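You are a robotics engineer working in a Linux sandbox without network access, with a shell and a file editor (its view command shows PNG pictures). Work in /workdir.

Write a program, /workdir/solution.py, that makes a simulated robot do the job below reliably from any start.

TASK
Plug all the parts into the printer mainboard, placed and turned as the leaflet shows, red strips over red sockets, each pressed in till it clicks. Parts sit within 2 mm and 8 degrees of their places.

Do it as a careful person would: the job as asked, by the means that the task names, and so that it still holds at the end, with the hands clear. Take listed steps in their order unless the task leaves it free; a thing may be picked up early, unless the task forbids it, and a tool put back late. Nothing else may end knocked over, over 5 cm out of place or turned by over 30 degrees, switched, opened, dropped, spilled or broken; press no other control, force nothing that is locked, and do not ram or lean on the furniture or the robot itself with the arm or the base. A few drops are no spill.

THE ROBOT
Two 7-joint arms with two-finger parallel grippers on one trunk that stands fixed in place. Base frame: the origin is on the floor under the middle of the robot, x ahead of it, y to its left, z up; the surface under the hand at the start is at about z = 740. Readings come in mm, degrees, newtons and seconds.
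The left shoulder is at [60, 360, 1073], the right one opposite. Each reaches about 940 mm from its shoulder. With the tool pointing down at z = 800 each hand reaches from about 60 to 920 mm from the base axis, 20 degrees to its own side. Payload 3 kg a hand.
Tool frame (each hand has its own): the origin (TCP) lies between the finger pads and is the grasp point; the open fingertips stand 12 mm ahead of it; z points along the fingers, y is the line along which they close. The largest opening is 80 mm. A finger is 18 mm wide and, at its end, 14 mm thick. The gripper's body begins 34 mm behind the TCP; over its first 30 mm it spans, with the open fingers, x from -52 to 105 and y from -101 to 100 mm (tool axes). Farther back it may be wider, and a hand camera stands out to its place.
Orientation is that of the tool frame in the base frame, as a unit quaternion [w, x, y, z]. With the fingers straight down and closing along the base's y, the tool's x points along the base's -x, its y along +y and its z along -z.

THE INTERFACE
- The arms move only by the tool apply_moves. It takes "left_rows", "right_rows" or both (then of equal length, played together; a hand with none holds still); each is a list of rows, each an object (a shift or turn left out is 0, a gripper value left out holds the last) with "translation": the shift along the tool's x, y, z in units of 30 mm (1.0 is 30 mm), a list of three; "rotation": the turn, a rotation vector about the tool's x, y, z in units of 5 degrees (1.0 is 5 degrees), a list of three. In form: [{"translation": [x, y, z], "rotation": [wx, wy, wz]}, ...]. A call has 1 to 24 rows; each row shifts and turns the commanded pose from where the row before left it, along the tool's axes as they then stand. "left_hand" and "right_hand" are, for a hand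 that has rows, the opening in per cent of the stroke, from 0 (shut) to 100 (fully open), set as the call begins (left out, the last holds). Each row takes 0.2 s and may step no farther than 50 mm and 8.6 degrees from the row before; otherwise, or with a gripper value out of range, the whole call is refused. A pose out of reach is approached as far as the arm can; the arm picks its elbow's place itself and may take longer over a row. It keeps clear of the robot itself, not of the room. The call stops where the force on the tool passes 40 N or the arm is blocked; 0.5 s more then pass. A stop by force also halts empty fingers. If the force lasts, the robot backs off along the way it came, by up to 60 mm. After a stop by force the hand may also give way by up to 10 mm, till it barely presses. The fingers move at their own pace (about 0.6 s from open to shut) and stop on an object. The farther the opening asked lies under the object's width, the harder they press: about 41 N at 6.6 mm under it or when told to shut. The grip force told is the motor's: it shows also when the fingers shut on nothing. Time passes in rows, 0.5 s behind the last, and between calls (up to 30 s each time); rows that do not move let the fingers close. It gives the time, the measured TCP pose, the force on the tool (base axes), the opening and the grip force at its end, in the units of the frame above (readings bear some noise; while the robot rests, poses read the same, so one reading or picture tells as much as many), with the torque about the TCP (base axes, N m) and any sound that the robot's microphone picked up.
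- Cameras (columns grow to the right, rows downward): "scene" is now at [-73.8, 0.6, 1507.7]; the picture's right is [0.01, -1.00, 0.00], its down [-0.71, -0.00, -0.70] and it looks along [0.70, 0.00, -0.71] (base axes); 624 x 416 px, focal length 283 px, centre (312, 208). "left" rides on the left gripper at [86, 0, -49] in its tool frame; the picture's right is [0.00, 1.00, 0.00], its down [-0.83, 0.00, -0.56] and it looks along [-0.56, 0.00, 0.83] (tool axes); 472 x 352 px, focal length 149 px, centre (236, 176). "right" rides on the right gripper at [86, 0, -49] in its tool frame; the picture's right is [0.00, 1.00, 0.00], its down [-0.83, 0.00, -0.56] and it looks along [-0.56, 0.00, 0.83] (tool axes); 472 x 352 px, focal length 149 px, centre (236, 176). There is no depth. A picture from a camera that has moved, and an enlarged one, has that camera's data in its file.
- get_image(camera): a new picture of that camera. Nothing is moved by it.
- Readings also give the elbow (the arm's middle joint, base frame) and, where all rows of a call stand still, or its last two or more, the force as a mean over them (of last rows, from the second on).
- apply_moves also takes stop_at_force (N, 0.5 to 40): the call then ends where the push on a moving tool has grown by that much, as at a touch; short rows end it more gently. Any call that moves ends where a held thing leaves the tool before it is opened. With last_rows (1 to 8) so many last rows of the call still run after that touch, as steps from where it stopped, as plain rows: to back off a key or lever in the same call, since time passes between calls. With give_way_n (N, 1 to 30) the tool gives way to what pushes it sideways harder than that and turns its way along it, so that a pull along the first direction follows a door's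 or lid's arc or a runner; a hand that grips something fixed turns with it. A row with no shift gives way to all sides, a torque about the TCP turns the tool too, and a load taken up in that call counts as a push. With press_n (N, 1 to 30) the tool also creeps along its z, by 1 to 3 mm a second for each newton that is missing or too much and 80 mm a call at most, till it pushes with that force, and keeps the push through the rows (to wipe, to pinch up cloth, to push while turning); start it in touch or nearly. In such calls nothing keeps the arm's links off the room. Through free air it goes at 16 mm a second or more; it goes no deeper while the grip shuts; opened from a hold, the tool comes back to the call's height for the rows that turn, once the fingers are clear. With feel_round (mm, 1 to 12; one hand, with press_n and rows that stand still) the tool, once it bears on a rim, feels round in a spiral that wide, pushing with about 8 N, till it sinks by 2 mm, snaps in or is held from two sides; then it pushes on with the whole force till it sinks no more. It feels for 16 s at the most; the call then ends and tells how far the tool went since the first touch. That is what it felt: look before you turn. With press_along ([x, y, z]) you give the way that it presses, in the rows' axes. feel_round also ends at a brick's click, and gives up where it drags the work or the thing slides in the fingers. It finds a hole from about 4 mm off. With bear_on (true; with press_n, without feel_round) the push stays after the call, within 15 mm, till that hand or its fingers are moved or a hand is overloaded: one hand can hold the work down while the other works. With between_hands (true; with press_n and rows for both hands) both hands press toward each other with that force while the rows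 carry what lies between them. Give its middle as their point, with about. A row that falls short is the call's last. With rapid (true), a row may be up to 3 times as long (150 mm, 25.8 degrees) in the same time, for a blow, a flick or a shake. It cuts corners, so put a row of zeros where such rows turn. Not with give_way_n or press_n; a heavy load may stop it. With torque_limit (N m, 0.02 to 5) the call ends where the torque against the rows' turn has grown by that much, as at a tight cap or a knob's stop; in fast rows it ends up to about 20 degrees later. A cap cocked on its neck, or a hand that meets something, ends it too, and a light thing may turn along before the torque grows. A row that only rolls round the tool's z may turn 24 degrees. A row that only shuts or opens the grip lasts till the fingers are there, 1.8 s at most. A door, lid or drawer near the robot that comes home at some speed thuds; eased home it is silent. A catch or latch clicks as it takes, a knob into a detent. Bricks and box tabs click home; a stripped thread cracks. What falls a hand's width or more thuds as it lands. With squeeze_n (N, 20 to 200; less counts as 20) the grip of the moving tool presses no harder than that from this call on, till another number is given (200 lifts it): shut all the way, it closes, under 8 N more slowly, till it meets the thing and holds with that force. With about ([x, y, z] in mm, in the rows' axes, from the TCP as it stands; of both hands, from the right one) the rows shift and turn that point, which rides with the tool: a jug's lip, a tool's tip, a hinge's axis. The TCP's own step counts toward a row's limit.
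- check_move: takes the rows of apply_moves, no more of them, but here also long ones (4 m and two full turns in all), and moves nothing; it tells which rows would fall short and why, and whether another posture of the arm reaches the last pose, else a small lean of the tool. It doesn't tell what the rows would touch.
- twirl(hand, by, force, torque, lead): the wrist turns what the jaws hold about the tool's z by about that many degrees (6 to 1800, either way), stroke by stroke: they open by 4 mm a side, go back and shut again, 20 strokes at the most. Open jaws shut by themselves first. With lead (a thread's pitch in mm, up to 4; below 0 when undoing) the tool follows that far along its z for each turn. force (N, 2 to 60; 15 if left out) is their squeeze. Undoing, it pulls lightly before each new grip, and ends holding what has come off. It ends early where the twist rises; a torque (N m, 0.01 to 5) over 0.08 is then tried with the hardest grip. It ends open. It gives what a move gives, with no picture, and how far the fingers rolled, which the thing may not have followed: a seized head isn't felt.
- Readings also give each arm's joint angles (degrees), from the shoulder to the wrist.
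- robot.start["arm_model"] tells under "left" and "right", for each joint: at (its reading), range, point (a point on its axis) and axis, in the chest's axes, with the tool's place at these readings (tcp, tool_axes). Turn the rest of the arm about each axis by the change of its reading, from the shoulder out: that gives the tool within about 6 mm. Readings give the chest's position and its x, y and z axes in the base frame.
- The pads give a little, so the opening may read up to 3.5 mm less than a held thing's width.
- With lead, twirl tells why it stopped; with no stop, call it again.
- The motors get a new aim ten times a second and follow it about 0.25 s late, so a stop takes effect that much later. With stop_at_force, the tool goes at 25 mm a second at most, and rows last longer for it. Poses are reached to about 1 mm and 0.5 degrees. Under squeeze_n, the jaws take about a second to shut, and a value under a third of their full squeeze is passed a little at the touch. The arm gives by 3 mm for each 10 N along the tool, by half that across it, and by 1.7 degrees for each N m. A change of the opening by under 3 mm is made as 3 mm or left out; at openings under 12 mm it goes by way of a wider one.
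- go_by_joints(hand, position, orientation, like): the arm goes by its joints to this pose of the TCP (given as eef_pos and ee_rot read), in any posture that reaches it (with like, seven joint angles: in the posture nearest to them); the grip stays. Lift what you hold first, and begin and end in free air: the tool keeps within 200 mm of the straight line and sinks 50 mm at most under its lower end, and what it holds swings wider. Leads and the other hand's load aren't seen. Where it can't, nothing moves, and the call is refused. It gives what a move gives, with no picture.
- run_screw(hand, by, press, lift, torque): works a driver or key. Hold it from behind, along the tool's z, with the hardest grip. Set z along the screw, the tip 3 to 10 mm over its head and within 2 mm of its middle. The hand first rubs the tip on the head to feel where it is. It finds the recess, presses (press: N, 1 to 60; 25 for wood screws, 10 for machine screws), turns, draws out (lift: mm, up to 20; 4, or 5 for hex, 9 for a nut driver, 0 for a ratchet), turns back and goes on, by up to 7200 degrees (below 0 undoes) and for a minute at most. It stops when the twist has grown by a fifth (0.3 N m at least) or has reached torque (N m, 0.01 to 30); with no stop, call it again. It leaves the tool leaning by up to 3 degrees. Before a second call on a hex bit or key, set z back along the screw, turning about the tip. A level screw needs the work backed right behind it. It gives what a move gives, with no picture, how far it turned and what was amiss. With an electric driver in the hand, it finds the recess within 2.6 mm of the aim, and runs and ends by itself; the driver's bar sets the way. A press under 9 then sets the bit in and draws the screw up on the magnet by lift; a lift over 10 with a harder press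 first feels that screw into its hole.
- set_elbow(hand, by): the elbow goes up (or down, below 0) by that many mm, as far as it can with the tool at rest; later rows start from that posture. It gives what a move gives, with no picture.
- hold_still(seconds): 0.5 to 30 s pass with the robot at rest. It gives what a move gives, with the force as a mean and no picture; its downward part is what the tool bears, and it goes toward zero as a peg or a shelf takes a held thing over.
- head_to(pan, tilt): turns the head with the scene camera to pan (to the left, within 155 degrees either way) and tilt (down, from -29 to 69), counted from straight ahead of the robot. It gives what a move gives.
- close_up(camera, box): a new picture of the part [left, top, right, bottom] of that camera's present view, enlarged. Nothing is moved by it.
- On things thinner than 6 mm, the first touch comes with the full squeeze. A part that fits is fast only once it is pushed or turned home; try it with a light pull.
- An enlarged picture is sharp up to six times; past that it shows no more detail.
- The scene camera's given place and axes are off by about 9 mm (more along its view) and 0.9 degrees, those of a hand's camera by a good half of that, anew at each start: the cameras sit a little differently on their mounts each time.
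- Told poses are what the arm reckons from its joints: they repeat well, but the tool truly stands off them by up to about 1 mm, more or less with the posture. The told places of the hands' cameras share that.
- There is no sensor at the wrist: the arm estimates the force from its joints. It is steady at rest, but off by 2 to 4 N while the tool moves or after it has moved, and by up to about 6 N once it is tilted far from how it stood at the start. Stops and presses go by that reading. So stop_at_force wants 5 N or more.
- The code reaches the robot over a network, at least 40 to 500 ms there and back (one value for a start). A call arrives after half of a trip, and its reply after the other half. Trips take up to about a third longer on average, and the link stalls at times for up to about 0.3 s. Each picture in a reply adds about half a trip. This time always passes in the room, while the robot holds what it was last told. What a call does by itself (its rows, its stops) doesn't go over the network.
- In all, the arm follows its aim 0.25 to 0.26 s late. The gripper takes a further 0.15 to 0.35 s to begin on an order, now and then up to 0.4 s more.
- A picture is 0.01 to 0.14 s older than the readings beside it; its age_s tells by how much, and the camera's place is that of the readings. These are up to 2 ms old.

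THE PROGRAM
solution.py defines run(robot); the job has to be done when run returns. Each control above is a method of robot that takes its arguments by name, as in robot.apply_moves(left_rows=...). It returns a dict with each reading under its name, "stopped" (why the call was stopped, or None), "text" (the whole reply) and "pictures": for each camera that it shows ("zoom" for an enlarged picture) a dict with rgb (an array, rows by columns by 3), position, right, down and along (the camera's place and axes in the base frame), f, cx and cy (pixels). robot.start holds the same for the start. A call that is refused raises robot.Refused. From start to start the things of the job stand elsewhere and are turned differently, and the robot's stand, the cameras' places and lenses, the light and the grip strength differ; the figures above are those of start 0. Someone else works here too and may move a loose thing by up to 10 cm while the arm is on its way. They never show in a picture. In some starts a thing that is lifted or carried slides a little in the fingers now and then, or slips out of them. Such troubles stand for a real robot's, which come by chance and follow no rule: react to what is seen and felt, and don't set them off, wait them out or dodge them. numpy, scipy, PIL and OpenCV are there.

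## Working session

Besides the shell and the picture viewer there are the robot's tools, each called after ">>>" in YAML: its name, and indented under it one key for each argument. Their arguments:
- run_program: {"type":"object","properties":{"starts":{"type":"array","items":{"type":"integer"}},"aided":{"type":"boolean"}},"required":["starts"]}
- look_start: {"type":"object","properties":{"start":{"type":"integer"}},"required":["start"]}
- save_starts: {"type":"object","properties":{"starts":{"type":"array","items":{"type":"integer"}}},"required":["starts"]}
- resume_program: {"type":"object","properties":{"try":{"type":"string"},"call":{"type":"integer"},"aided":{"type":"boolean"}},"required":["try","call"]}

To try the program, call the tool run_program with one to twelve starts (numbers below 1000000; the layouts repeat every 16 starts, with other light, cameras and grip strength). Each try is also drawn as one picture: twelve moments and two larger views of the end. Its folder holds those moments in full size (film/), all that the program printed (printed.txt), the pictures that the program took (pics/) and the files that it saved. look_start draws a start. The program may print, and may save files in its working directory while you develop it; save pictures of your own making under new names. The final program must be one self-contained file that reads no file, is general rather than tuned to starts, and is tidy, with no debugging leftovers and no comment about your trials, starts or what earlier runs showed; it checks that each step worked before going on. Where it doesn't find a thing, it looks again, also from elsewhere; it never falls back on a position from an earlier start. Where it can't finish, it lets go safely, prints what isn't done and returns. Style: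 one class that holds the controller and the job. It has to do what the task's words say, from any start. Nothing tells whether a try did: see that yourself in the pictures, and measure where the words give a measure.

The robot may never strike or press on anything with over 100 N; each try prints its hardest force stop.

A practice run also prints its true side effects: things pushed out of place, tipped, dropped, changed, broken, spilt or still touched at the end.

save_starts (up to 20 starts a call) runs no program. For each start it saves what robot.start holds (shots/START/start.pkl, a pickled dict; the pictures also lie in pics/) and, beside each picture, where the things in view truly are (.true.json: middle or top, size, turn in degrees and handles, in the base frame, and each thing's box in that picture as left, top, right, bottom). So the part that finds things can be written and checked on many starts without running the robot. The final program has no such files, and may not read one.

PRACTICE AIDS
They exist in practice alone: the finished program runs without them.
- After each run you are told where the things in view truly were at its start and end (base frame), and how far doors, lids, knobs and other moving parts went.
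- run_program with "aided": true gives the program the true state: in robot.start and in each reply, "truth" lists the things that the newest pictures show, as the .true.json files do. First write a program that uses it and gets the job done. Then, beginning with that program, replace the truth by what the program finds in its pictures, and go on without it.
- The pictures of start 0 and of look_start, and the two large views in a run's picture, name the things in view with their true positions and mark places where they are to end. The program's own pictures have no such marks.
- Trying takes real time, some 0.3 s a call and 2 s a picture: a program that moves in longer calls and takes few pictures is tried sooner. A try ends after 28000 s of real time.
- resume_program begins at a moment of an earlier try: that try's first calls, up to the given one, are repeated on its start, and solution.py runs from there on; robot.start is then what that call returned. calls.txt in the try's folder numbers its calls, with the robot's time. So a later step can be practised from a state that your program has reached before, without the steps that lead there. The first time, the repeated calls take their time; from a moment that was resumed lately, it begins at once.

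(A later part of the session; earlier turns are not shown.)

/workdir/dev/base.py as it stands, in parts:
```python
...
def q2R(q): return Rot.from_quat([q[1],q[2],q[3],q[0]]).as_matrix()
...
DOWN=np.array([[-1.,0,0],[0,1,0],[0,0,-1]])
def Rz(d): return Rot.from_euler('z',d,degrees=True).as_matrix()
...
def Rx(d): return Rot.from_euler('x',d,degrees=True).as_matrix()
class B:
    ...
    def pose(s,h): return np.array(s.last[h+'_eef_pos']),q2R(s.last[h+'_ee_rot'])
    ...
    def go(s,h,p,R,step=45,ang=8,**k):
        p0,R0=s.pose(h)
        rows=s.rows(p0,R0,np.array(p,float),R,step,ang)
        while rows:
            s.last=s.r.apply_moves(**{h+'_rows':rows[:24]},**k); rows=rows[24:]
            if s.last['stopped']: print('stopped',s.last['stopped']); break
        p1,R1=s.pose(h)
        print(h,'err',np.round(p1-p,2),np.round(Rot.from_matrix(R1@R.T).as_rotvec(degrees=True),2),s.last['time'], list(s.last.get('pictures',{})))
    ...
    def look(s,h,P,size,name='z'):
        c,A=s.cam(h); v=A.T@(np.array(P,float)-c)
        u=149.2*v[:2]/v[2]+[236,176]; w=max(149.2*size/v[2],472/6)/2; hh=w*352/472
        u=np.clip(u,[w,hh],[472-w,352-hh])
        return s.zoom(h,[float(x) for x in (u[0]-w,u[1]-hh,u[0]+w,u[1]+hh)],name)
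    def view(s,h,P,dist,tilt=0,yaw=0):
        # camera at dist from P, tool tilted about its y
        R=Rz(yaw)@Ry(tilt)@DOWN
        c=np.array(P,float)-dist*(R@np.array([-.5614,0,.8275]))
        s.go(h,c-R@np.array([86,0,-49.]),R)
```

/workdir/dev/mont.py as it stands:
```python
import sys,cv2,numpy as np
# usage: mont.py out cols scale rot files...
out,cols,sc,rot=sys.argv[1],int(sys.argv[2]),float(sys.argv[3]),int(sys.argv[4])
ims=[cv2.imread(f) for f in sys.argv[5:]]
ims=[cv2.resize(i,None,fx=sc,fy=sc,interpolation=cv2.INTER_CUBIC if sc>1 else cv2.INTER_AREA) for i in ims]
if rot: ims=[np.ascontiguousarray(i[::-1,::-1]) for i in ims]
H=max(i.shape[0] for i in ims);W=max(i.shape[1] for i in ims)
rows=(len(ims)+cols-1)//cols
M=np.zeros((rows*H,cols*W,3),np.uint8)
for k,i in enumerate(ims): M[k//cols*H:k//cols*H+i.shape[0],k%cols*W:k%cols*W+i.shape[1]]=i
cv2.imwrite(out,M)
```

View /tmp/a.png

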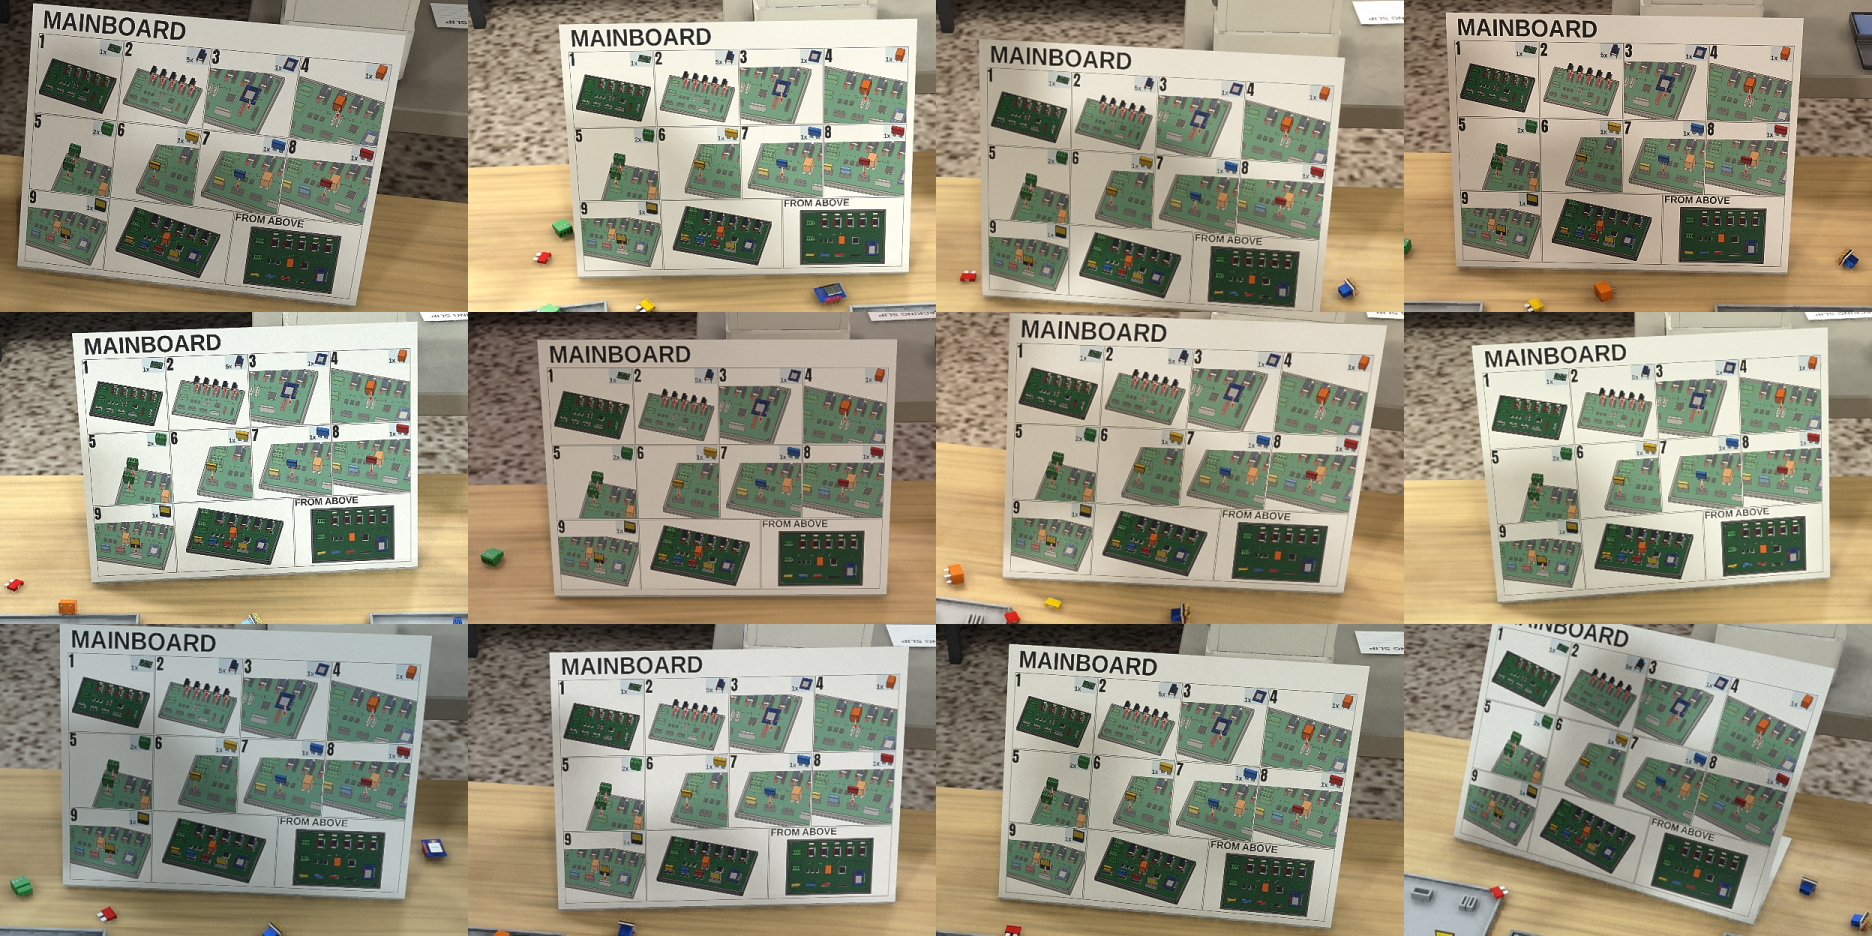

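View /tmp/b.png

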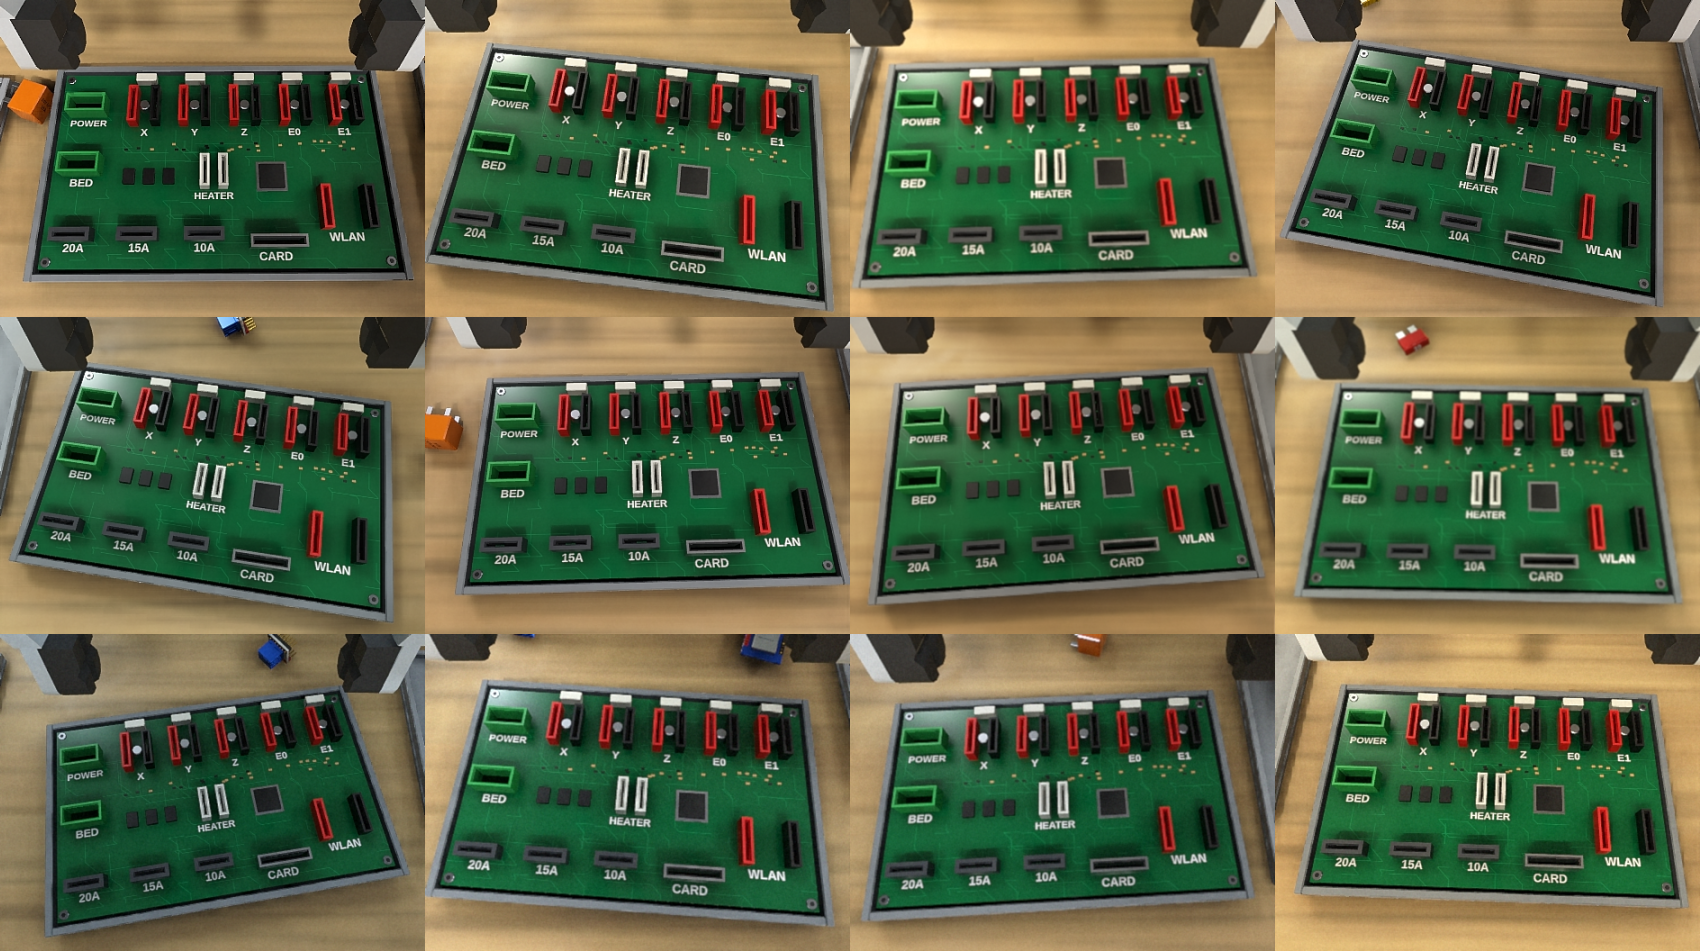

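View /tmp/c.png

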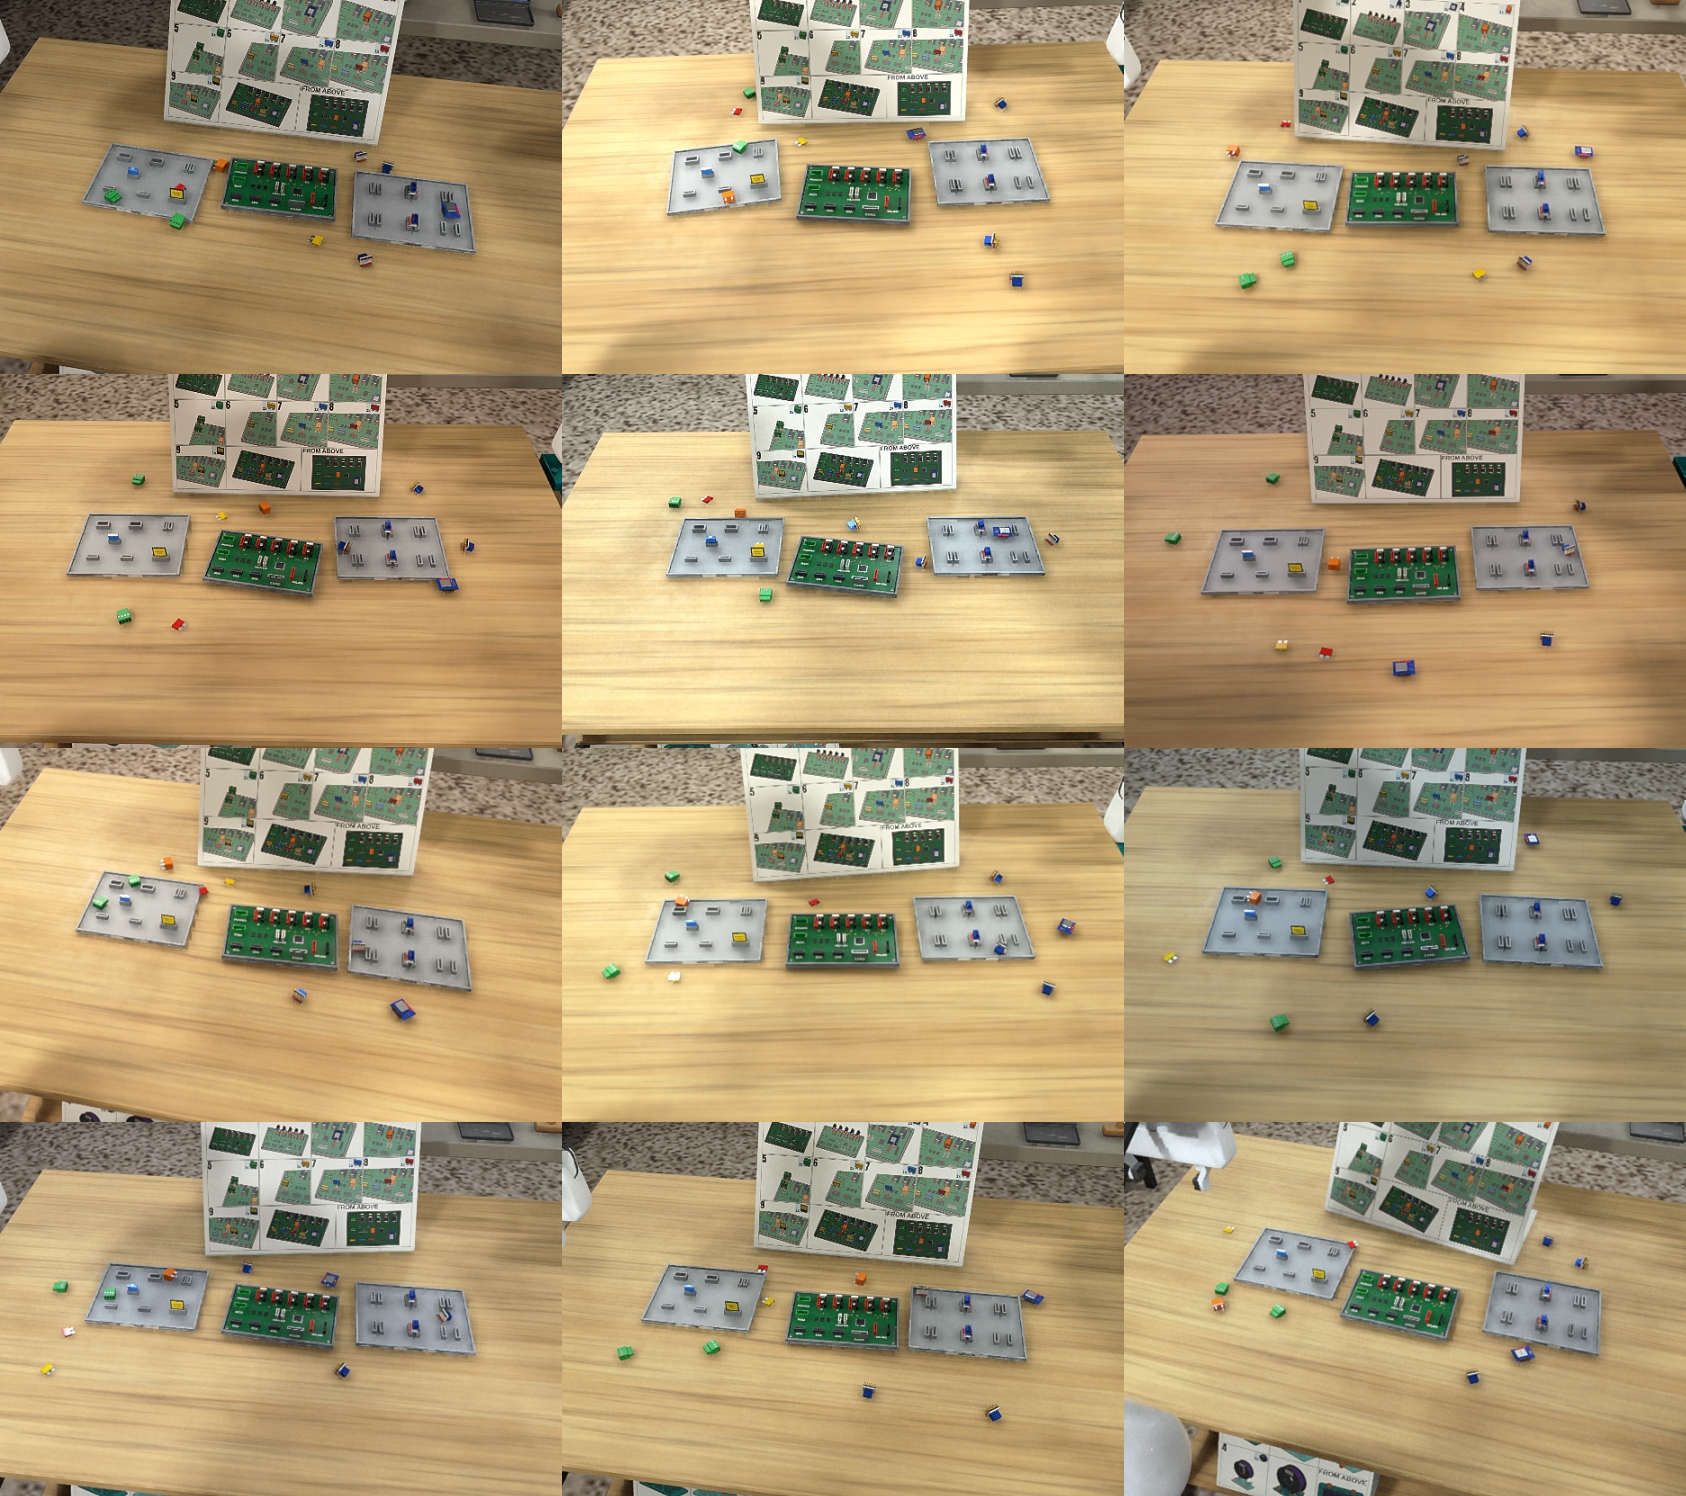

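```bash
cd /workdir
cat dev/base.py > solution.py; cat >> solution.py <<'E'
def frame(z,x):
    z=np.array(z,float);z/=np.linalg.norm(z);x=np.array(x,float);x-=z*(x@z);x/=np.linalg.norm(x)
    return np.array([x,np.cross(z,x),z]).T
def run(robot):
    b=B(robot)
    # left hand shown to the right camera from its side and its front
    L=np.array([520,60,930.])
    b.go('left',L,DOWN)
    R=frame([0,1,-0.68+0.68],[0,0,-1]); R=Rx(-34)@R
    al=R@np.array([-.5614,0,.8275]); print(al)
    b.go('right',L+[-20,0,50]-330*al-R@np.array([86,0,-49.]),R)
    print(b.last['right_joint angles'])
    b.look('right',L+[-20,0,70],330); b.look('right',L+[0,0,10],100)
    b.go('left',L,Rz(90)@DOWN)
    b.look('right',L+[0,0,70],330); b.look('right',L+[25,0,10],100)
    b.look('left',L,150)
    b.go('left',L,Rz(90)@DOWN,left_hand=25)
    b.last=robot.hold_still(seconds=1); print(b.last['left_grip_width'])
    b.look('right',L+[0,0,10],100);b.look('left',L,60)
    b.go('left',[520,150,950],DOWN); b.go('right',[520,-150,950],DOWN)
    C=np.array([500,0,900.])
    for name,xl,xr in (('outer',[0,1,-1],[0,-1,-1]),('Bperp',[0,1,-1],[-1,0,0]),('Binner',[0,1,-1],[0,1,1])):
        RL=frame([0,-1,-1],xl);RR=frame([0,1,-1],xr)
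        b.go('left',C-RL[:,2]*8,RL,left_hand=25)
        b.go('right',C-RR[:,2]*120,RR,right_hand=25)
        print(name,b.last['left_joint angles'],b.last['right_joint angles'])
        o=robot.check_move(right_rows=[{'translation':[0,0,1/3]}]*10); print(o['text'])
        if name=='outer':
            b.go('right',C-RR[:,2]*22,RR,step=10)
            print(b.last['text'])
            p=robot.get_image(camera='scene'); robot.get_image(camera='left'); robot.get_image(camera='right')
            b.go('right',C-RR[:,2]*120,RR)
E
```

```text
(no output)
```

>>> run_program:
  starts: [1]

```text
start 1: the program ran to its end; ended at 42 s after 28 calls; force stops 0; side effects: none; picture: runs/007_start1/film.png
truly, at the start (base frame, mm): printer mainboard middle [600.0, 50.0, 752.0], turned -90.0 degrees; stepper driver middle [721.0, 103.0, 747.0], turned 90.0 degrees; stepper driver middle [663.0, -190.0, 757.0], turned 90.0 degrees; stepper driver middle [486.0, -58.0, 747.0], turned 129.0 degrees; stepper driver middle [712.0, -37.0, 747.0], turned 125.0 degrees; stepper driver middle [587.0, -190.0, 757.0], turned -90.0 degrees; wireless module middle [652.0, -365.0, 747.0], turned 40.0 degrees; heater relay middle [759.0, 357.0, 748.0], turned -156.0 degrees; memory card middle [585.0, 228.0, 760.0], turned -90.0 degrees; terminal block middle [735.0, 172.0, 746.0], turned -101.0 degrees; terminal block middle [721.0, 439.0, 746.0], turned -87.0 degrees; blade fuse middle [487.0, 158.0, 742.0], turned 174.0 degrees; blade fuse middle [465.0, 477.0, 742.0], turned 3.0 degrees; driver tray middle [625.0, -190.0, 746.0], turned -90.0 degrees; fuse tray middle [625.0, 290.0, 748.0], turned -90.0 degrees; leaflet middle [886.0, 72.0, 873.0],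 turned -84.0 degrees
truly, at the end (base frame, mm): printer mainboard middle [600.0, 50.0, 752.0], turned -90.0 degrees; stepper driver middle [721.0, 103.0, 747.0], turned 90.0 degrees; stepper driver middle [663.0, -190.0, 757.0], turned 90.0 degrees; stepper driver middle [486.0, -58.0, 747.0], turned 129.0 degrees; stepper driver middle [712.0, -37.0, 747.0], turned 125.0 degrees; stepper driver middle [587.0, -190.0, 757.0], turned -90.0 degrees; wireless module middle [652.0, -365.0, 747.0], turned 40.0 degrees; memory card middle [585.0, 228.0, 760.0], turned -90.0 degrees; blade fuse middle [627.0, 321.0, 756.0], turned -90.0 degrees; blade fuse middle [465.0, 477.0, 742.0], turned 3.0 degrees; driver tray middle [625.0, -190.0, 746.0], turned -90.0 degrees; fuse tray middle [625.0, 290.0, 748.0], turned -90.0 degrees; leaflet middle [886.0, 72.0, 873.0], turned -84.0 degrees
left err [-0.8 -0.5 -0.9] [0.11 0.   0.23] 2.0 []
[0.         0.99995949 0.00268957]
right err [-0.1  -0.53  0.09] [ 0.21 -0.25 -0.22] 5.3 []
[12.1, -7.3, -6.2, 142.4, 67.7, 62.2, -128.0]
z (352, 472, 3) 472.5 234.7 148.9 None
z (352, 472, 3) 894.5 287.0 287.2 None
left err [-0.6  0.  -0.3] [-0.24  0.08 -0.49] 9.3 []
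z (352, 472, 3) 472.5 263.2 148.6 None
z (352, 472, 3) 894.5 355.0 286.6 None
z (352, 472, 3) 278.7 237.9 38.1 None
left err [ 0.6  0.4 -0.1] [ 0.4  -0.24  0.4 ] 12.1 []
19.9
z (352, 472, 3) 894.6 287.9 287.0 None
z (352, 472, 3) 695.7 231.3 -164.9 None
left err [ 0.3 -0.4  0.6] [-0.46  0.   -0.46] 17.6 []
right err [ 0.2 -0.4  0.1] [-0.46  0.    0.  ] 21.0 []
left err [-0.9   0.44 -1.26] [ 0.39  0.04 -0.11] 24.5 []
right err [0.3  0.55 0.35] [ 0.33 -0.17  0.19] 27.8 []
outer [36.0, 14.3, -2.3, 131.2, 82.3, 36.6, -126.9] [10.8, -0.9, 12.7, 138.7, 68.2, 44.8, -119.1]
every row is in reach
right err [ 0.    0.06 -0.46] [0.23 0.   0.  ] 30.7 []
time: 30.7
left_eef_pos: [499.2, 5.7, 905.0]
left_ee_rot: [0.268, 0.654, 0.654, -0.268]
left_wrist_force: [0.1, -2.1, 1.4]
left_wrist_torque: [0.01, 0.0, 0.11]
left_grip_width: 19.9
left_grasp_force: 0.1
left_joint angles: [36.0, 14.3, -2.3, 131.2, 82.3, 36.6, -126.9]
left_elbow: [189.9, 270.1, 1359.0]
right_eef_pos: [500.0, -15.5, 915.1]
right_ee_rot: [0.272, -0.653, 0.653, 0.272]
right_wrist_force: [-0.6, 0.9, -1.0]
right_wrist_torque: [0.06, -0.08, -0.18]
right_grip_width: 19.7
right_grasp_force: 0.0
right_joint angles: [15.6, 12.9, 17.3, 132.5, 78.2, 34.3, -125.9]
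right_elbow: [195.1, -297.2, 1362.8]
right joints allow a turn about the tool's z of: [240.0, -80.0]
chest position: [0.0, 0.2, 1072.9]
chest axes: [[1.0, 0.0, 0.0], [0.0, 1.0, 0.0], [0.0, 0.0, 1.0]]
head pan, tilt: [9.4, 49.0]
right err [0.2  0.55 0.45] [-0.28  0.36 -0.03] 33.0 []
left err [ 0.1  -0.56 -0.66] [-0.15  0.44 -0.01] 34.0 []
right err [ 0.1  -0.15  0.35] [-0.23  0.19 -0.17] 37.1 []
Bperp [35.7, 14.5, -2.3, 130.9, 82.5, 37.3, -127.0] [10.5, -1.1, 13.1, 138.8, 67.7, 44.5, -28.2]
every row is in reach
left err [-0.3   0.64  0.44] [-0.08  0.    0.  ] 38.3 []
right err [ 0.   -0.25  0.05] [-0.03  0.02 -0.26] 41.4 []
Binner [35.7, 14.2, -2.3, 131.2, 82.8, 36.9, -127.5] [10.3, -1.1, 13.3, 138.9, 68.1, 44.4, 61.5]
every row is in reach
```

```bash
cd /workdir/runs/007_start1/pics; ls | grep png | tr '\n' ' '; python3 /workdir/dev/mont.py /tmp/a.png 3 1.3 1 *zoom.png $(ls 0[1-9]?_left.png 0[1-9]?_right.png)
```

```text
000_left.png 000_right.png 000_scene.png 004_zoom.png 005_zoom.png 007_zoom.png 008_zoom.png 009_zoom.png 013_zoom.png 014_zoom.png 024_scene.png 025_left.png 026_right.png 
```

View /tmp/a.png

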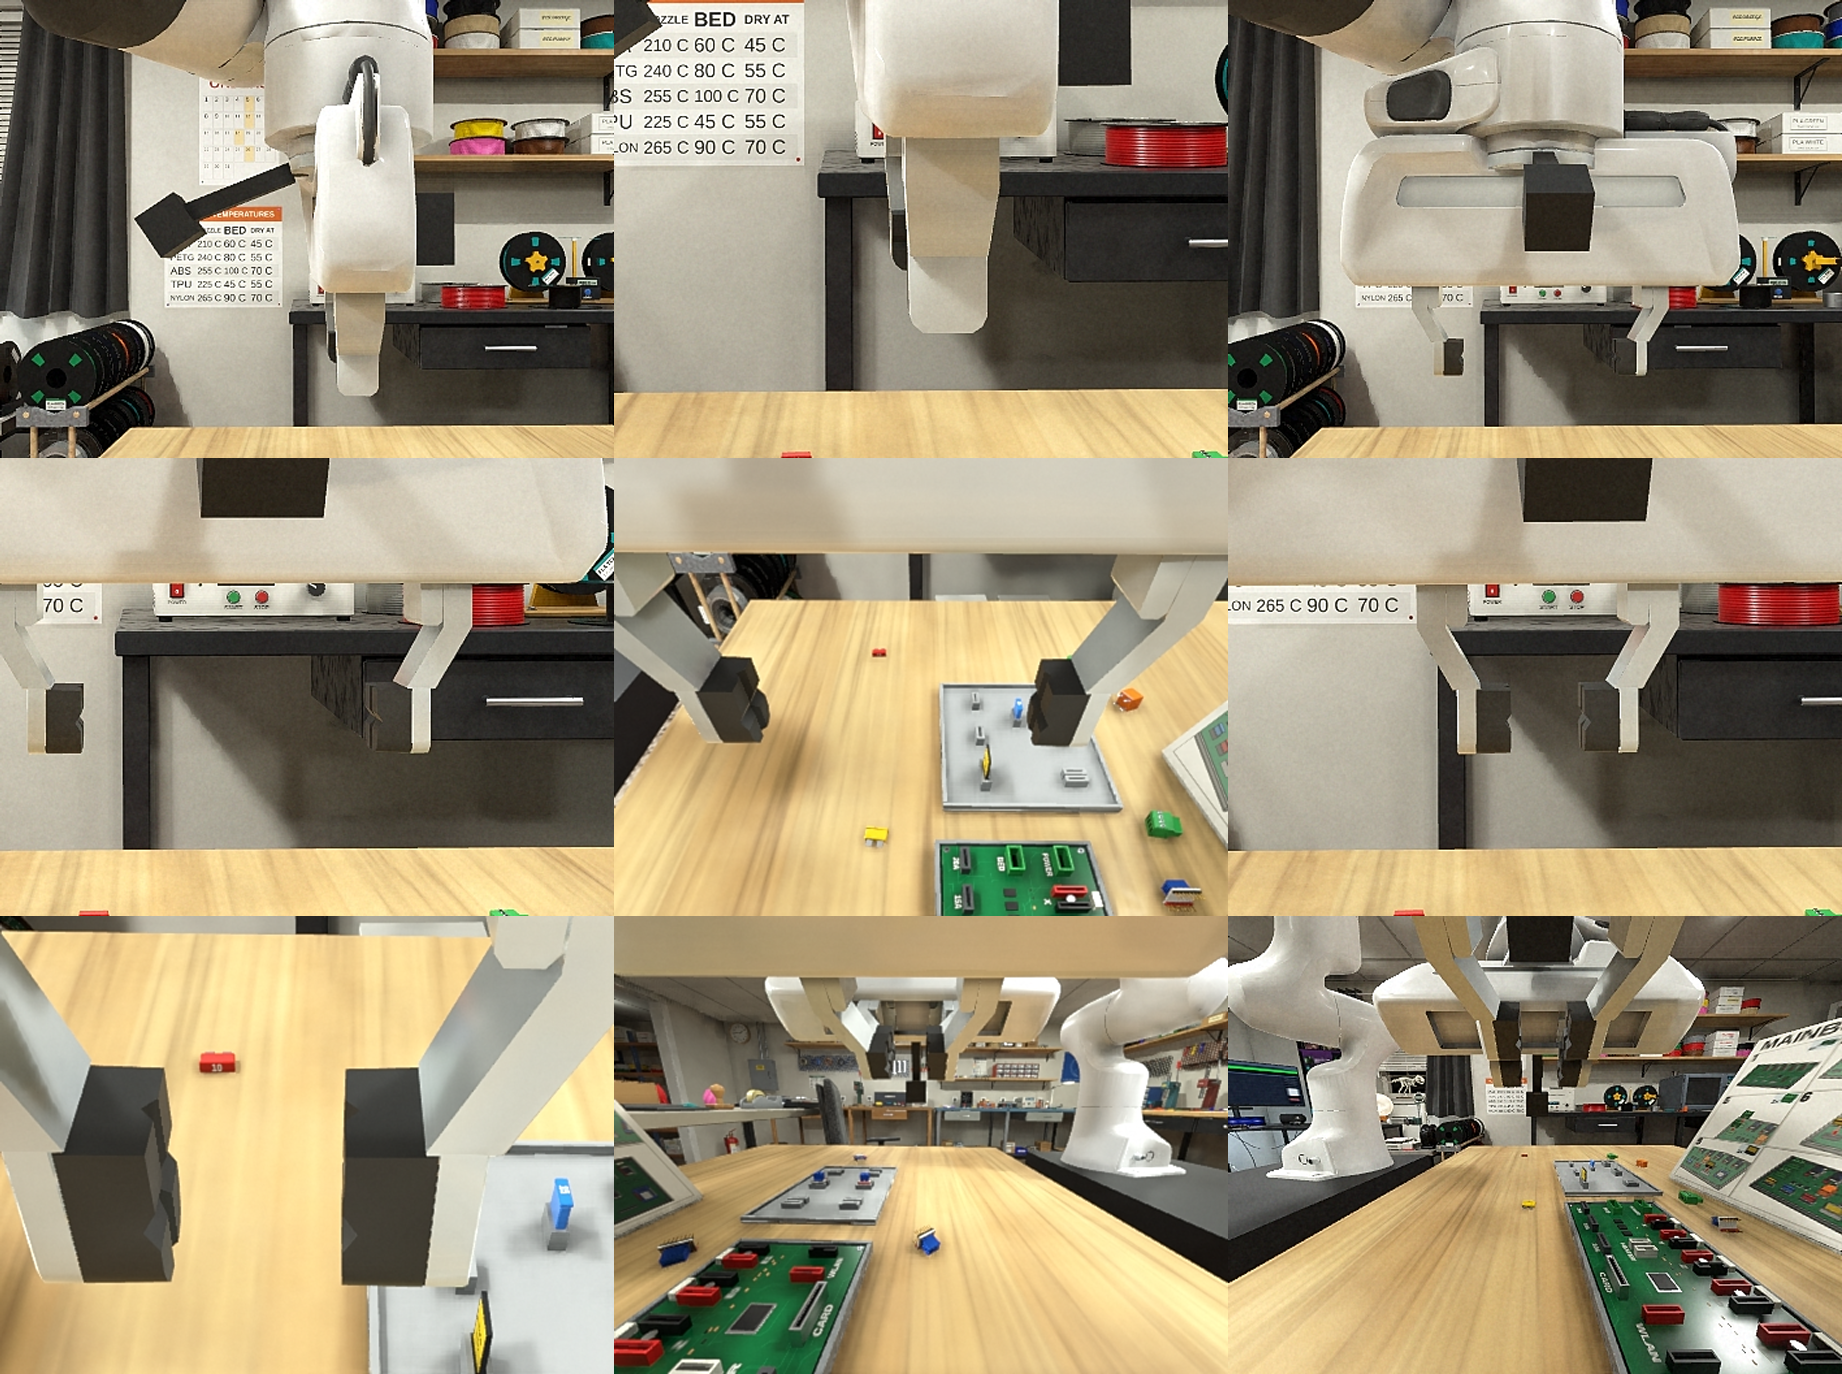

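```bash
cd /workdir
cat >> dev/base.py <<'E'
class Log:
    def __init__(s,robot):
        s._r=robot; s.start=robot.start; s.Refused=robot.Refused; s.log=[('start',{},robot.start)]; s.tag=None
    def __getattr__(s,n):
        def f(**k):
            o=getattr(s._r,n)(**k); s.log.append((n,dict(k,tag=s.tag),o)); return o
        return f
    def save(s): pickle.dump(s.log,open('log.pkl','wb'))
def frame(z,x):
    z=np.array(z,float);z/=np.linalg.norm(z);x=np.array(x,float);x-=z*(x@z);x/=np.linalg.norm(x)
    return np.array([x,np.cross(z,x),z]).T
E
cat dev/base.py > solution.py; cat >> solution.py <<'E'
def run(robot):
    robot=Log(robot); b=B(robot)
    import builtins; pr=builtins.print; globals()['print']=lambda *a:None
    h='right'
    def show(t):
        p,R=b.pose(h); pr(t,b.last['time'],p,np.round(Rot.from_matrix(R@DOWN.T).as_rotvec(degrees=True),2),b.last[h+'_wrist_force'])
    b.go(h,[600,-50,850],DOWN); show('go')
    for i in range(2): b.last=robot.hold_still(seconds=0.5); show('hold')
    for ax in range(3):
        for d in (0.2,0.2,0.2,0.2,-0.2,-0.2,-0.2,-0.2,2,-2):
            t=[0,0,0];t[ax]=d/30
            b.last=robot.apply_moves(right_rows=[{'translation':t}]); show(f'{ax} {d}')
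    for d in (0.3,0.3,0.3,-0.3,-0.3,-0.3):
        b.last=robot.apply_moves(right_rows=[{'rotation':[0,0,d/5]}]); show(f'rz {d}')
    b.last=robot.hold_still(seconds=1); show('hold')
    b.go('left',[500,450,1000],DOWN)
    for h in ('right','left'):
        robot.tag='fingers'
        b.go(h,[420,-100 if h=='right' else 100,900],DOWN)
        for w in (100,60,30,12):
            b.last=robot.apply_moves(**{h+'_rows':[{}]*4,h+'_hand':w})
            b.look(h,b.pose(h)[0]+[0,0,5],w*.8+75)
        b.last=robot.apply_moves(**{h+'_rows':[{}]*4,h+'_hand':100})
        robot.tag='board'
        for yaw,tilt,d in ((0,0,190),(-85,0,190),(-45,10,190),(0,20,190),(0,-20,200),(45,10,190),(85,0,190)):
            b.view(h,[600,50,750],d,tilt,yaw); b.last=robot.hold_still(seconds=.5)
            b.look(h,[600,50,750],240)
            if yaw in (-85,85) or tilt==20:
                for x,y in ((635,110),(635,20),(570,100),(575,0)): b.look(h,[x,y,750],90)
        b.go(h,[500,-450 if h=='right' else 450,1000],DOWN)
    robot.save()
E
```

```text
(no output)
```

>>> run_program:
  starts: [1]

```text
start 1: the program ran to its end; ended at 135 s after 129 calls; force stops 0; side effects: none; picture: runs/008_start1/film.png
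truly, at the start (base frame, mm): printer mainboard middle [600.0, 50.0, 752.0], turned -90.0 degrees; stepper driver middle [721.0, 103.0, 747.0], turned 90.0 degrees; stepper driver middle [663.0, -190.0, 757.0], turned 90.0 degrees; stepper driver middle [486.0, -58.0, 747.0], turned 129.0 degrees; stepper driver middle [712.0, -37.0, 747.0], turned 125.0 degrees; stepper driver middle [587.0, -190.0, 757.0], turned -90.0 degrees; wireless module middle [652.0, -365.0, 747.0], turned 40.0 degrees; heater relay middle [759.0, 357.0, 748.0], turned -156.0 degrees; memory card middle [585.0, 228.0, 760.0], turned -90.0 degrees; terminal block middle [735.0, 172.0, 746.0], turned -101.0 degrees; terminal block middle [721.0, 439.0, 746.0], turned -87.0 degrees; blade fuse middle [487.0, 158.0, 742.0], turned 174.0 degrees; blade fuse middle [465.0, 477.0, 742.0], turned 3.0 degrees; driver tray middle [625.0, -190.0, 746.0], turned -90.0 degrees; fuse tray middle [625.0, 290.0, 748.0], turned -90.0 degrees; leaflet middle [886.0, 72.0, 873.0], turned -84.0 degrees
truly, at the end (base frame, mm): printer mainboard middle [600.0, 50.0, 752.0], turned -90.0 degrees; stepper driver middle [721.0, 103.0, 747.0], turned 90.0 degrees; stepper driver middle [663.0, -190.0, 757.0], turned 90.0 degrees; stepper driver middle [486.0, -58.0, 747.0], turned 129.0 degrees; stepper driver middle [712.0, -37.0, 747.0], turned 125.0 degrees; stepper driver middle [587.0, -190.0, 757.0], turned -90.0 degrees; wireless module middle [652.0, -365.0, 747.0], turned 40.0 degrees; heater relay middle [759.0, 357.0, 748.0], turned -156.0 degrees; terminal block middle [735.0, 172.0, 746.0], turned -101.0 degrees; terminal block middle [721.0, 439.0, 746.0], turned -87.0 degrees; blade fuse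 middle [487.0, 158.0, 742.0], turned 174.0 degrees; blade fuse middle [465.0, 477.0, 742.0], turned 3.0 degrees; fuse tray middle [625.0, 290.0, 748.0], turned -90.0 degrees; driver tray middle [625.0, -190.0, 746.0], turned -90.0 degrees
] [-0.11  0.    0.  ] [0.4, 0.9, -2.4]
hold 3.1 [599.9 -50.2 849.9] [0.   0.   0.11] [1.3, 0.3, -2.2]
hold 4.3 [599.9 -50.2 849.9] [0.   0.   0.11] [1.2, 0.3, -2.2]
0 0.2 5.2 [599.9 -50.2 849.9] [0.   0.   0.11] [1.2, 0.3, -2.2]
0 0.2 6.1 [599.9 -50.2 849.9] [0.   0.   0.11] [1.2, 0.3, -2.2]
0 0.2 7.1 [599.9 -50.2 849.9] [0.   0.   0.11] [1.2, 0.3, -2.2]
0 0.2 8.1 [598.7 -50.2 850.2] [0. 0. 0.] [-0.1, 0.1, -1.8]
0 -0.2 9.0 [598.7 -50.3 850.1] [0. 0. 0.] [-0.1, 0.1, -1.8]
0 -0.2 10.0 [599.8 -50.2 850. ] [0.   0.11 0.  ] [-0.4, 0.5, -2.5]
0 -0.2 10.9 [599.8 -50.2 850.1] [0. 0. 0.] [-0.4, 0.5, -2.4]
0 -0.2 11.9 [599.8 -50.2 850.1] [0. 0. 0.] [-0.4, 0.6, -2.5]
0 2 12.8 [597.8 -50.5 850.1] [0. 0. 0.] [0.1, 0.6, -0.8]
0 -2 13.7 [599.6 -50.1 850.1] [0.   0.11 0.  ] [-0.1, 0.2, -2.0]
1 0.2 14.7 [599.6 -50.1 850.2] [0. 0. 0.] [-0.1, 0.3, -2.0]
1 0.2 15.6 [599.6 -50.  850.2] [0. 0. 0.] [-0.1, 0.3, -2.0]
1 0.2 16.5 [599.6 -50.1 850.2] [0. 0. 0.] [-0.1, 0.2, -2.0]
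1 0.2 17.4 [599.6 -50.1 850.2] [0. 0. 0.] [-0.1, 0.3, -1.9]
1 -0.2 18.3 [599.6 -50.  850.2] [0. 0. 0.] [-0.1, 0.3, -1.9]
1 -0.2 19.2 [599.6 -50.1 850.2] [0. 0. 0.] [-0.1, 0.2, -1.9]
1 -0.2 20.2 [599.6 -50.  850.2] [0. 0. 0.] [-0.1, 0.2, -1.9]
1 -0.2 21.1 [599.6 -50.1 850.2] [0. 0. 0.] [-0.1, 0.3, -1.9]
1 2 22.0 [600.2 -47.7 850.2] [0.   0.11 0.  ] [-1.1, 0.2, -1.3]
1 -2 23.1 [600.4 -49.9 850.3] [0. 0. 0.] [-0.6, -0.2, -2.3]
2 0.2 24.0 [600.4 -49.8 850.3] [0. 0. 0.] [-0.6, -0.2, -2.4]
2 0.2 24.9 [600.4 -49.8 850.3] [0. 0. 0.] [-0.6, -0.2, -2.3]
2 0.2 25.8 [600.4 -49.8 850.3] [0. 0. 0.] [-0.6, -0.3, -2.4]
2 0.2 26.8 [599.7 -50.2 849.3] [0.   0.   0.11] [-0.7, 0.1, -0.9]
2 -0.2 27.7 [599.8 -50.3 849.3] [0.   0.   0.11] [-0.7, 0.0, -1.0]
2 -0.2 28.6 [599.7 -50.3 849.3] [0. 0. 0.] [-0.7, 0.0, -1.0]
2 -0.2 29.5 [599.8 -50.1 850.5] [0. 0. 0.] [-0.9, -1.1, -1.6]
2 -0.2 30.5 [599.7 -50.1 850.3] [0. 0. 0.] [-0.9, -1.1, -1.6]
2 2 31.4 [599.7 -50.1 848.2] [0.   0.11 0.  ] [-0.5, -1.1, -0.8]
2 -2 32.3 [599.8 -50.4 850.4] [0. 0. 0.] [-0.1, 1.6, -2.0]
rz 0.3 33.2 [599.7 -50.3 850.3] [ 0.    0.   -0.46] [0.8, 0.8, -0.3]
rz 0.3 34.1 [599.7 -50.4 850.4] [ 0.    0.   -0.46] [0.8, 0.8, -0.4]
rz 0.3 35.0 [599.7 -50.3 850.3] [ 0.    0.   -1.03] [0.5, 0.2, -1.7]
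rz -0.3 36.0 [599.7 -50.4 850.3] [ 0.    0.   -1.03] [0.5, 0.2, -1.7]
rz -0.3 36.9 [599.7 -50.5 850.3] [ 0.    0.   -0.46] [0.6, 1.5, -1.4]
rz -0.3 37.8 [599.7 -50.5 850.3] [0.   0.   0.11] [-0.3, 1.0, -1.1]
hold 39.5 [599.7 -50.4 850.3] [0.   0.11 0.  ] [-0.3, 1.0, -1.1]
```

```bash
cd /workdir
ls runs/008_start1; python3 - <<'E'
import pickle,sys,numpy as np
sys.path.insert(0,'dev')
from base import *
import glob
L=pickle.load(open(glob.glob('runs/008_start1/**/log.pkl',recursive=True)[0],'rb'))
np.set_printoptions(precision=4,suppress=True,linewidth=200)
last=None;k=0
for n,a,o in L:
    if 'right_eef_pos' in o: last=o; new=True
    if n=='close_up' and new:
        new=False
        h=a['camera'];p=o['pictures']['zoom']
        R=q2R(np.array(last[h+'_ee_rot']));t=np.array(last[h+'_eef_pos'])
        print(h,a['tag'],(R.T@(p['position']-t)).round(2),R.T@p['along'],R.T@p['right'],p['f'],p['age_s'],last[h+'_grip_width'])
E
```

```text
calls.txt
film
film.png
log.pkl
pics
printed.txt
solution.py
right fingers [ 86.5   1.3 -48.2] [-0.562   0.      0.8272] [0.0002 1.     0.0003] 257.9 0.023 80.0
right fingers [ 86.5   1.3 -48.2] [-0.562   0.      0.8271] [0.0003 1.     0.0003] 324.9 0.045 48.1
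right fingers [ 86.5   1.3 -48.2] [-0.562   0.      0.8272] [0.0003 1.     0.0003] 403.6 0.021 23.9
right fingers [ 86.5   1.3 -48.2] [-0.562   0.      0.8272] [0.0003 1.     0.0003] 472.5 0.023 10.1
right board [ 86.3    1.17 -48.3 ] [-0.5623 -0.001   0.827 ] [-0.0012  1.      0.0005] 372.9 0.046 79.8
right board [ 87.05  -0.24 -48.44] [-0.5626  0.0021  0.8267] [ 0.0012  0.9999 -0.0016] 373.7 0.041 79.8
right board [ 87.13   0.53 -47.99] [-0.562  -0.0001  0.8273] [-0.0013  1.     -0.0008] 373.2 0.035 79.8
right board [ 86.28   0.95 -48.32] [-0.5625 -0.0008  0.8268] [-0.001   1.      0.0003] 372.7 0.05 79.8
right board [ 86.33   0.95 -48.54] [-0.5628 -0.0007  0.8267] [0.0002 1.     0.001 ] 393.6 0.049 79.8
right board [ 85.25   0.94 -48.1 ] [-0.5617 -0.0001  0.8274] [-0.0005  1.     -0.0002] 375.9 0.018 79.8
right board [ 84.89   0.51 -48.11] [-0.562  -0.0003  0.8272] [-0.      1.      0.0002] 372.9 0.02 79.8
left fingers [ 86.2    0.67 -49.4 ] [-0.5628 -0.0011  0.8266] [-0.0012  1.      0.0006] 257.9 0.042 80.0
left fingers [ 86.3    0.67 -49.4 ] [-0.5627 -0.0011  0.8266] [-0.001   1.      0.0007] 324.9 0.035 48.1
left fingers [ 86.3    0.67 -49.3 ] [-0.5627 -0.0011  0.8266] [-0.0011  1.      0.0007] 403.6 0.034 23.9
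left fingers [ 86.3    0.67 -49.4 ] [-0.5627 -0.001   0.8266] [-0.001   1.      0.0007] 472.5 0.046 10.1
left board [ 86.31   0.88 -49.58] [-0.5622 -0.0011  0.827 ] [-0.0006  1.      0.0009] 373.1 0.019 79.8
left board [ 86.57  -0.19 -49.54] [-0.5623  0.0002  0.8268] [0.0011 0.9999 0.0007] 372.7 0.023 79.8
left board [ 86.81   0.71 -49.46] [-0.5631 -0.0006  0.8263] [-0.0015  1.     -0.0002] 374.1 0.048 79.8
left board [ 86.35   0.75 -49.33] [-0.562   0.      0.8272] [-0.0005  1.     -0.0004] 374.0 0.04 79.8
left board [ 86.05   0.53 -49.59] [-0.5629 -0.0007  0.8266] [0.0002 1.     0.0009] 393.0 0.028 79.8
left board [ 85.9    0.33 -49.48] [-0.5626 -0.001   0.8268] [-0.0005  1.      0.0008] 373.7 0.03 79.8
left board [ 85.23   0.32 -49.78] [-0.5613 -0.0006  0.8276] [-0.0006  1.      0.0002] 372.9 0.042 79.8
```

```bash
cd /workdir; cat > dev/tools.py <<'E'
import json,cv2,numpy as np,glob,pickle
np.set_printoptions(precision=2,suppress=True,linewidth=200)
def loadpic(f):
    d=json.load(open(f.replace('.png','.json')))
    for k in('position','right','down','along'): d[k]=np.array(d[k],float)
    d['rgb']=cv2.imread(f)[:,:,::-1].copy(); return d
def loadlog(d): return pickle.load(open(glob.glob(d+'/log.pkl')[0],'rb'))
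def rect(p,O,U,V,ur,vr,s=6,grid=10,C=None,A=None):
    C=p['position'] if C is None else C
    A=np.array([p['right'],p['down'],p['along']]) if A is None else A
    u,v=np.meshgrid(np.arange(ur[0],ur[1],1/s),np.arange(vr[1],vr[0],-1/s))
    P=np.array(O)+u[...,None]*np.array(U)+v[...,None]*np.array(V)
    q=(P-C)@A.T
    im=cv2.remap(p['rgb'],(p['f']*q[...,0]/q[...,2]+p['cx']-.5).astype('f4'),(p['f']*q[...,1]/q[...,2]+p['cy']-.5).astype('f4'),cv2.INTER_CUBIC)[:,:,::-1].copy()
    if grid:
        ov=im.copy()
        for g in np.arange(np.ceil(ur[0]/grid)*grid,ur[1],grid):
            x=int(round((g-ur[0])*s)); cv2.line(ov,(x,0),(x,im.shape[0]),(255,0,255),1); cv2.putText(im,'%g'%g,(x+1,10),0,.35,(255,255,255),1);cv2.putText(ov,'%g'%g,(x+1,10),0,.35,(255,255,255),1)
        for g in np.arange(np.ceil(vr[0]/grid)*grid,vr[1],grid):
            y=int(round((vr[1]-g)*s)); cv2.line(ov,(0,y),(im.shape[1],y),(255,0,255),1); cv2.putText(im,'%g'%g,(0,y-1),0,.35,(255,255,255),1);cv2.putText(ov,'%g'%g,(0,y-1),0,.35,(255,255,255),1)
        im=cv2.addWeighted(im,.55,ov,.45,0)
    return im
def montage(ims,cols,out):
    H=max(i.shape[0] for i in ims);W=max(i.shape[1] for i in ims)
    M=np.zeros(((len(ims)+cols-1)//cols*H,cols*W,3),np.uint8)
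    for k,i in enumerate(ims): M[k//cols*H:k//cols*H+i.shape[0],k%cols*W:k%cols*W+i.shape[1]]=i
    cv2.imwrite(out,M)
E
python3 - <<'E'
import sys; sys.path.insert(0,'/workdir/dev')
from tools import *
p=loadpic('/workdir/runs/004_start1/pics/018_zoom.png')
print(p['position'],p['along'])
cv2.imwrite('/tmp/a.png',rect(p,[600,50,758],[0,-1,0],[1,0,0],(-105,105),(-70,70),7))
E
```

```text
[591.6  51.3 924.2] [ 0.08  0.   -1.  ]
```

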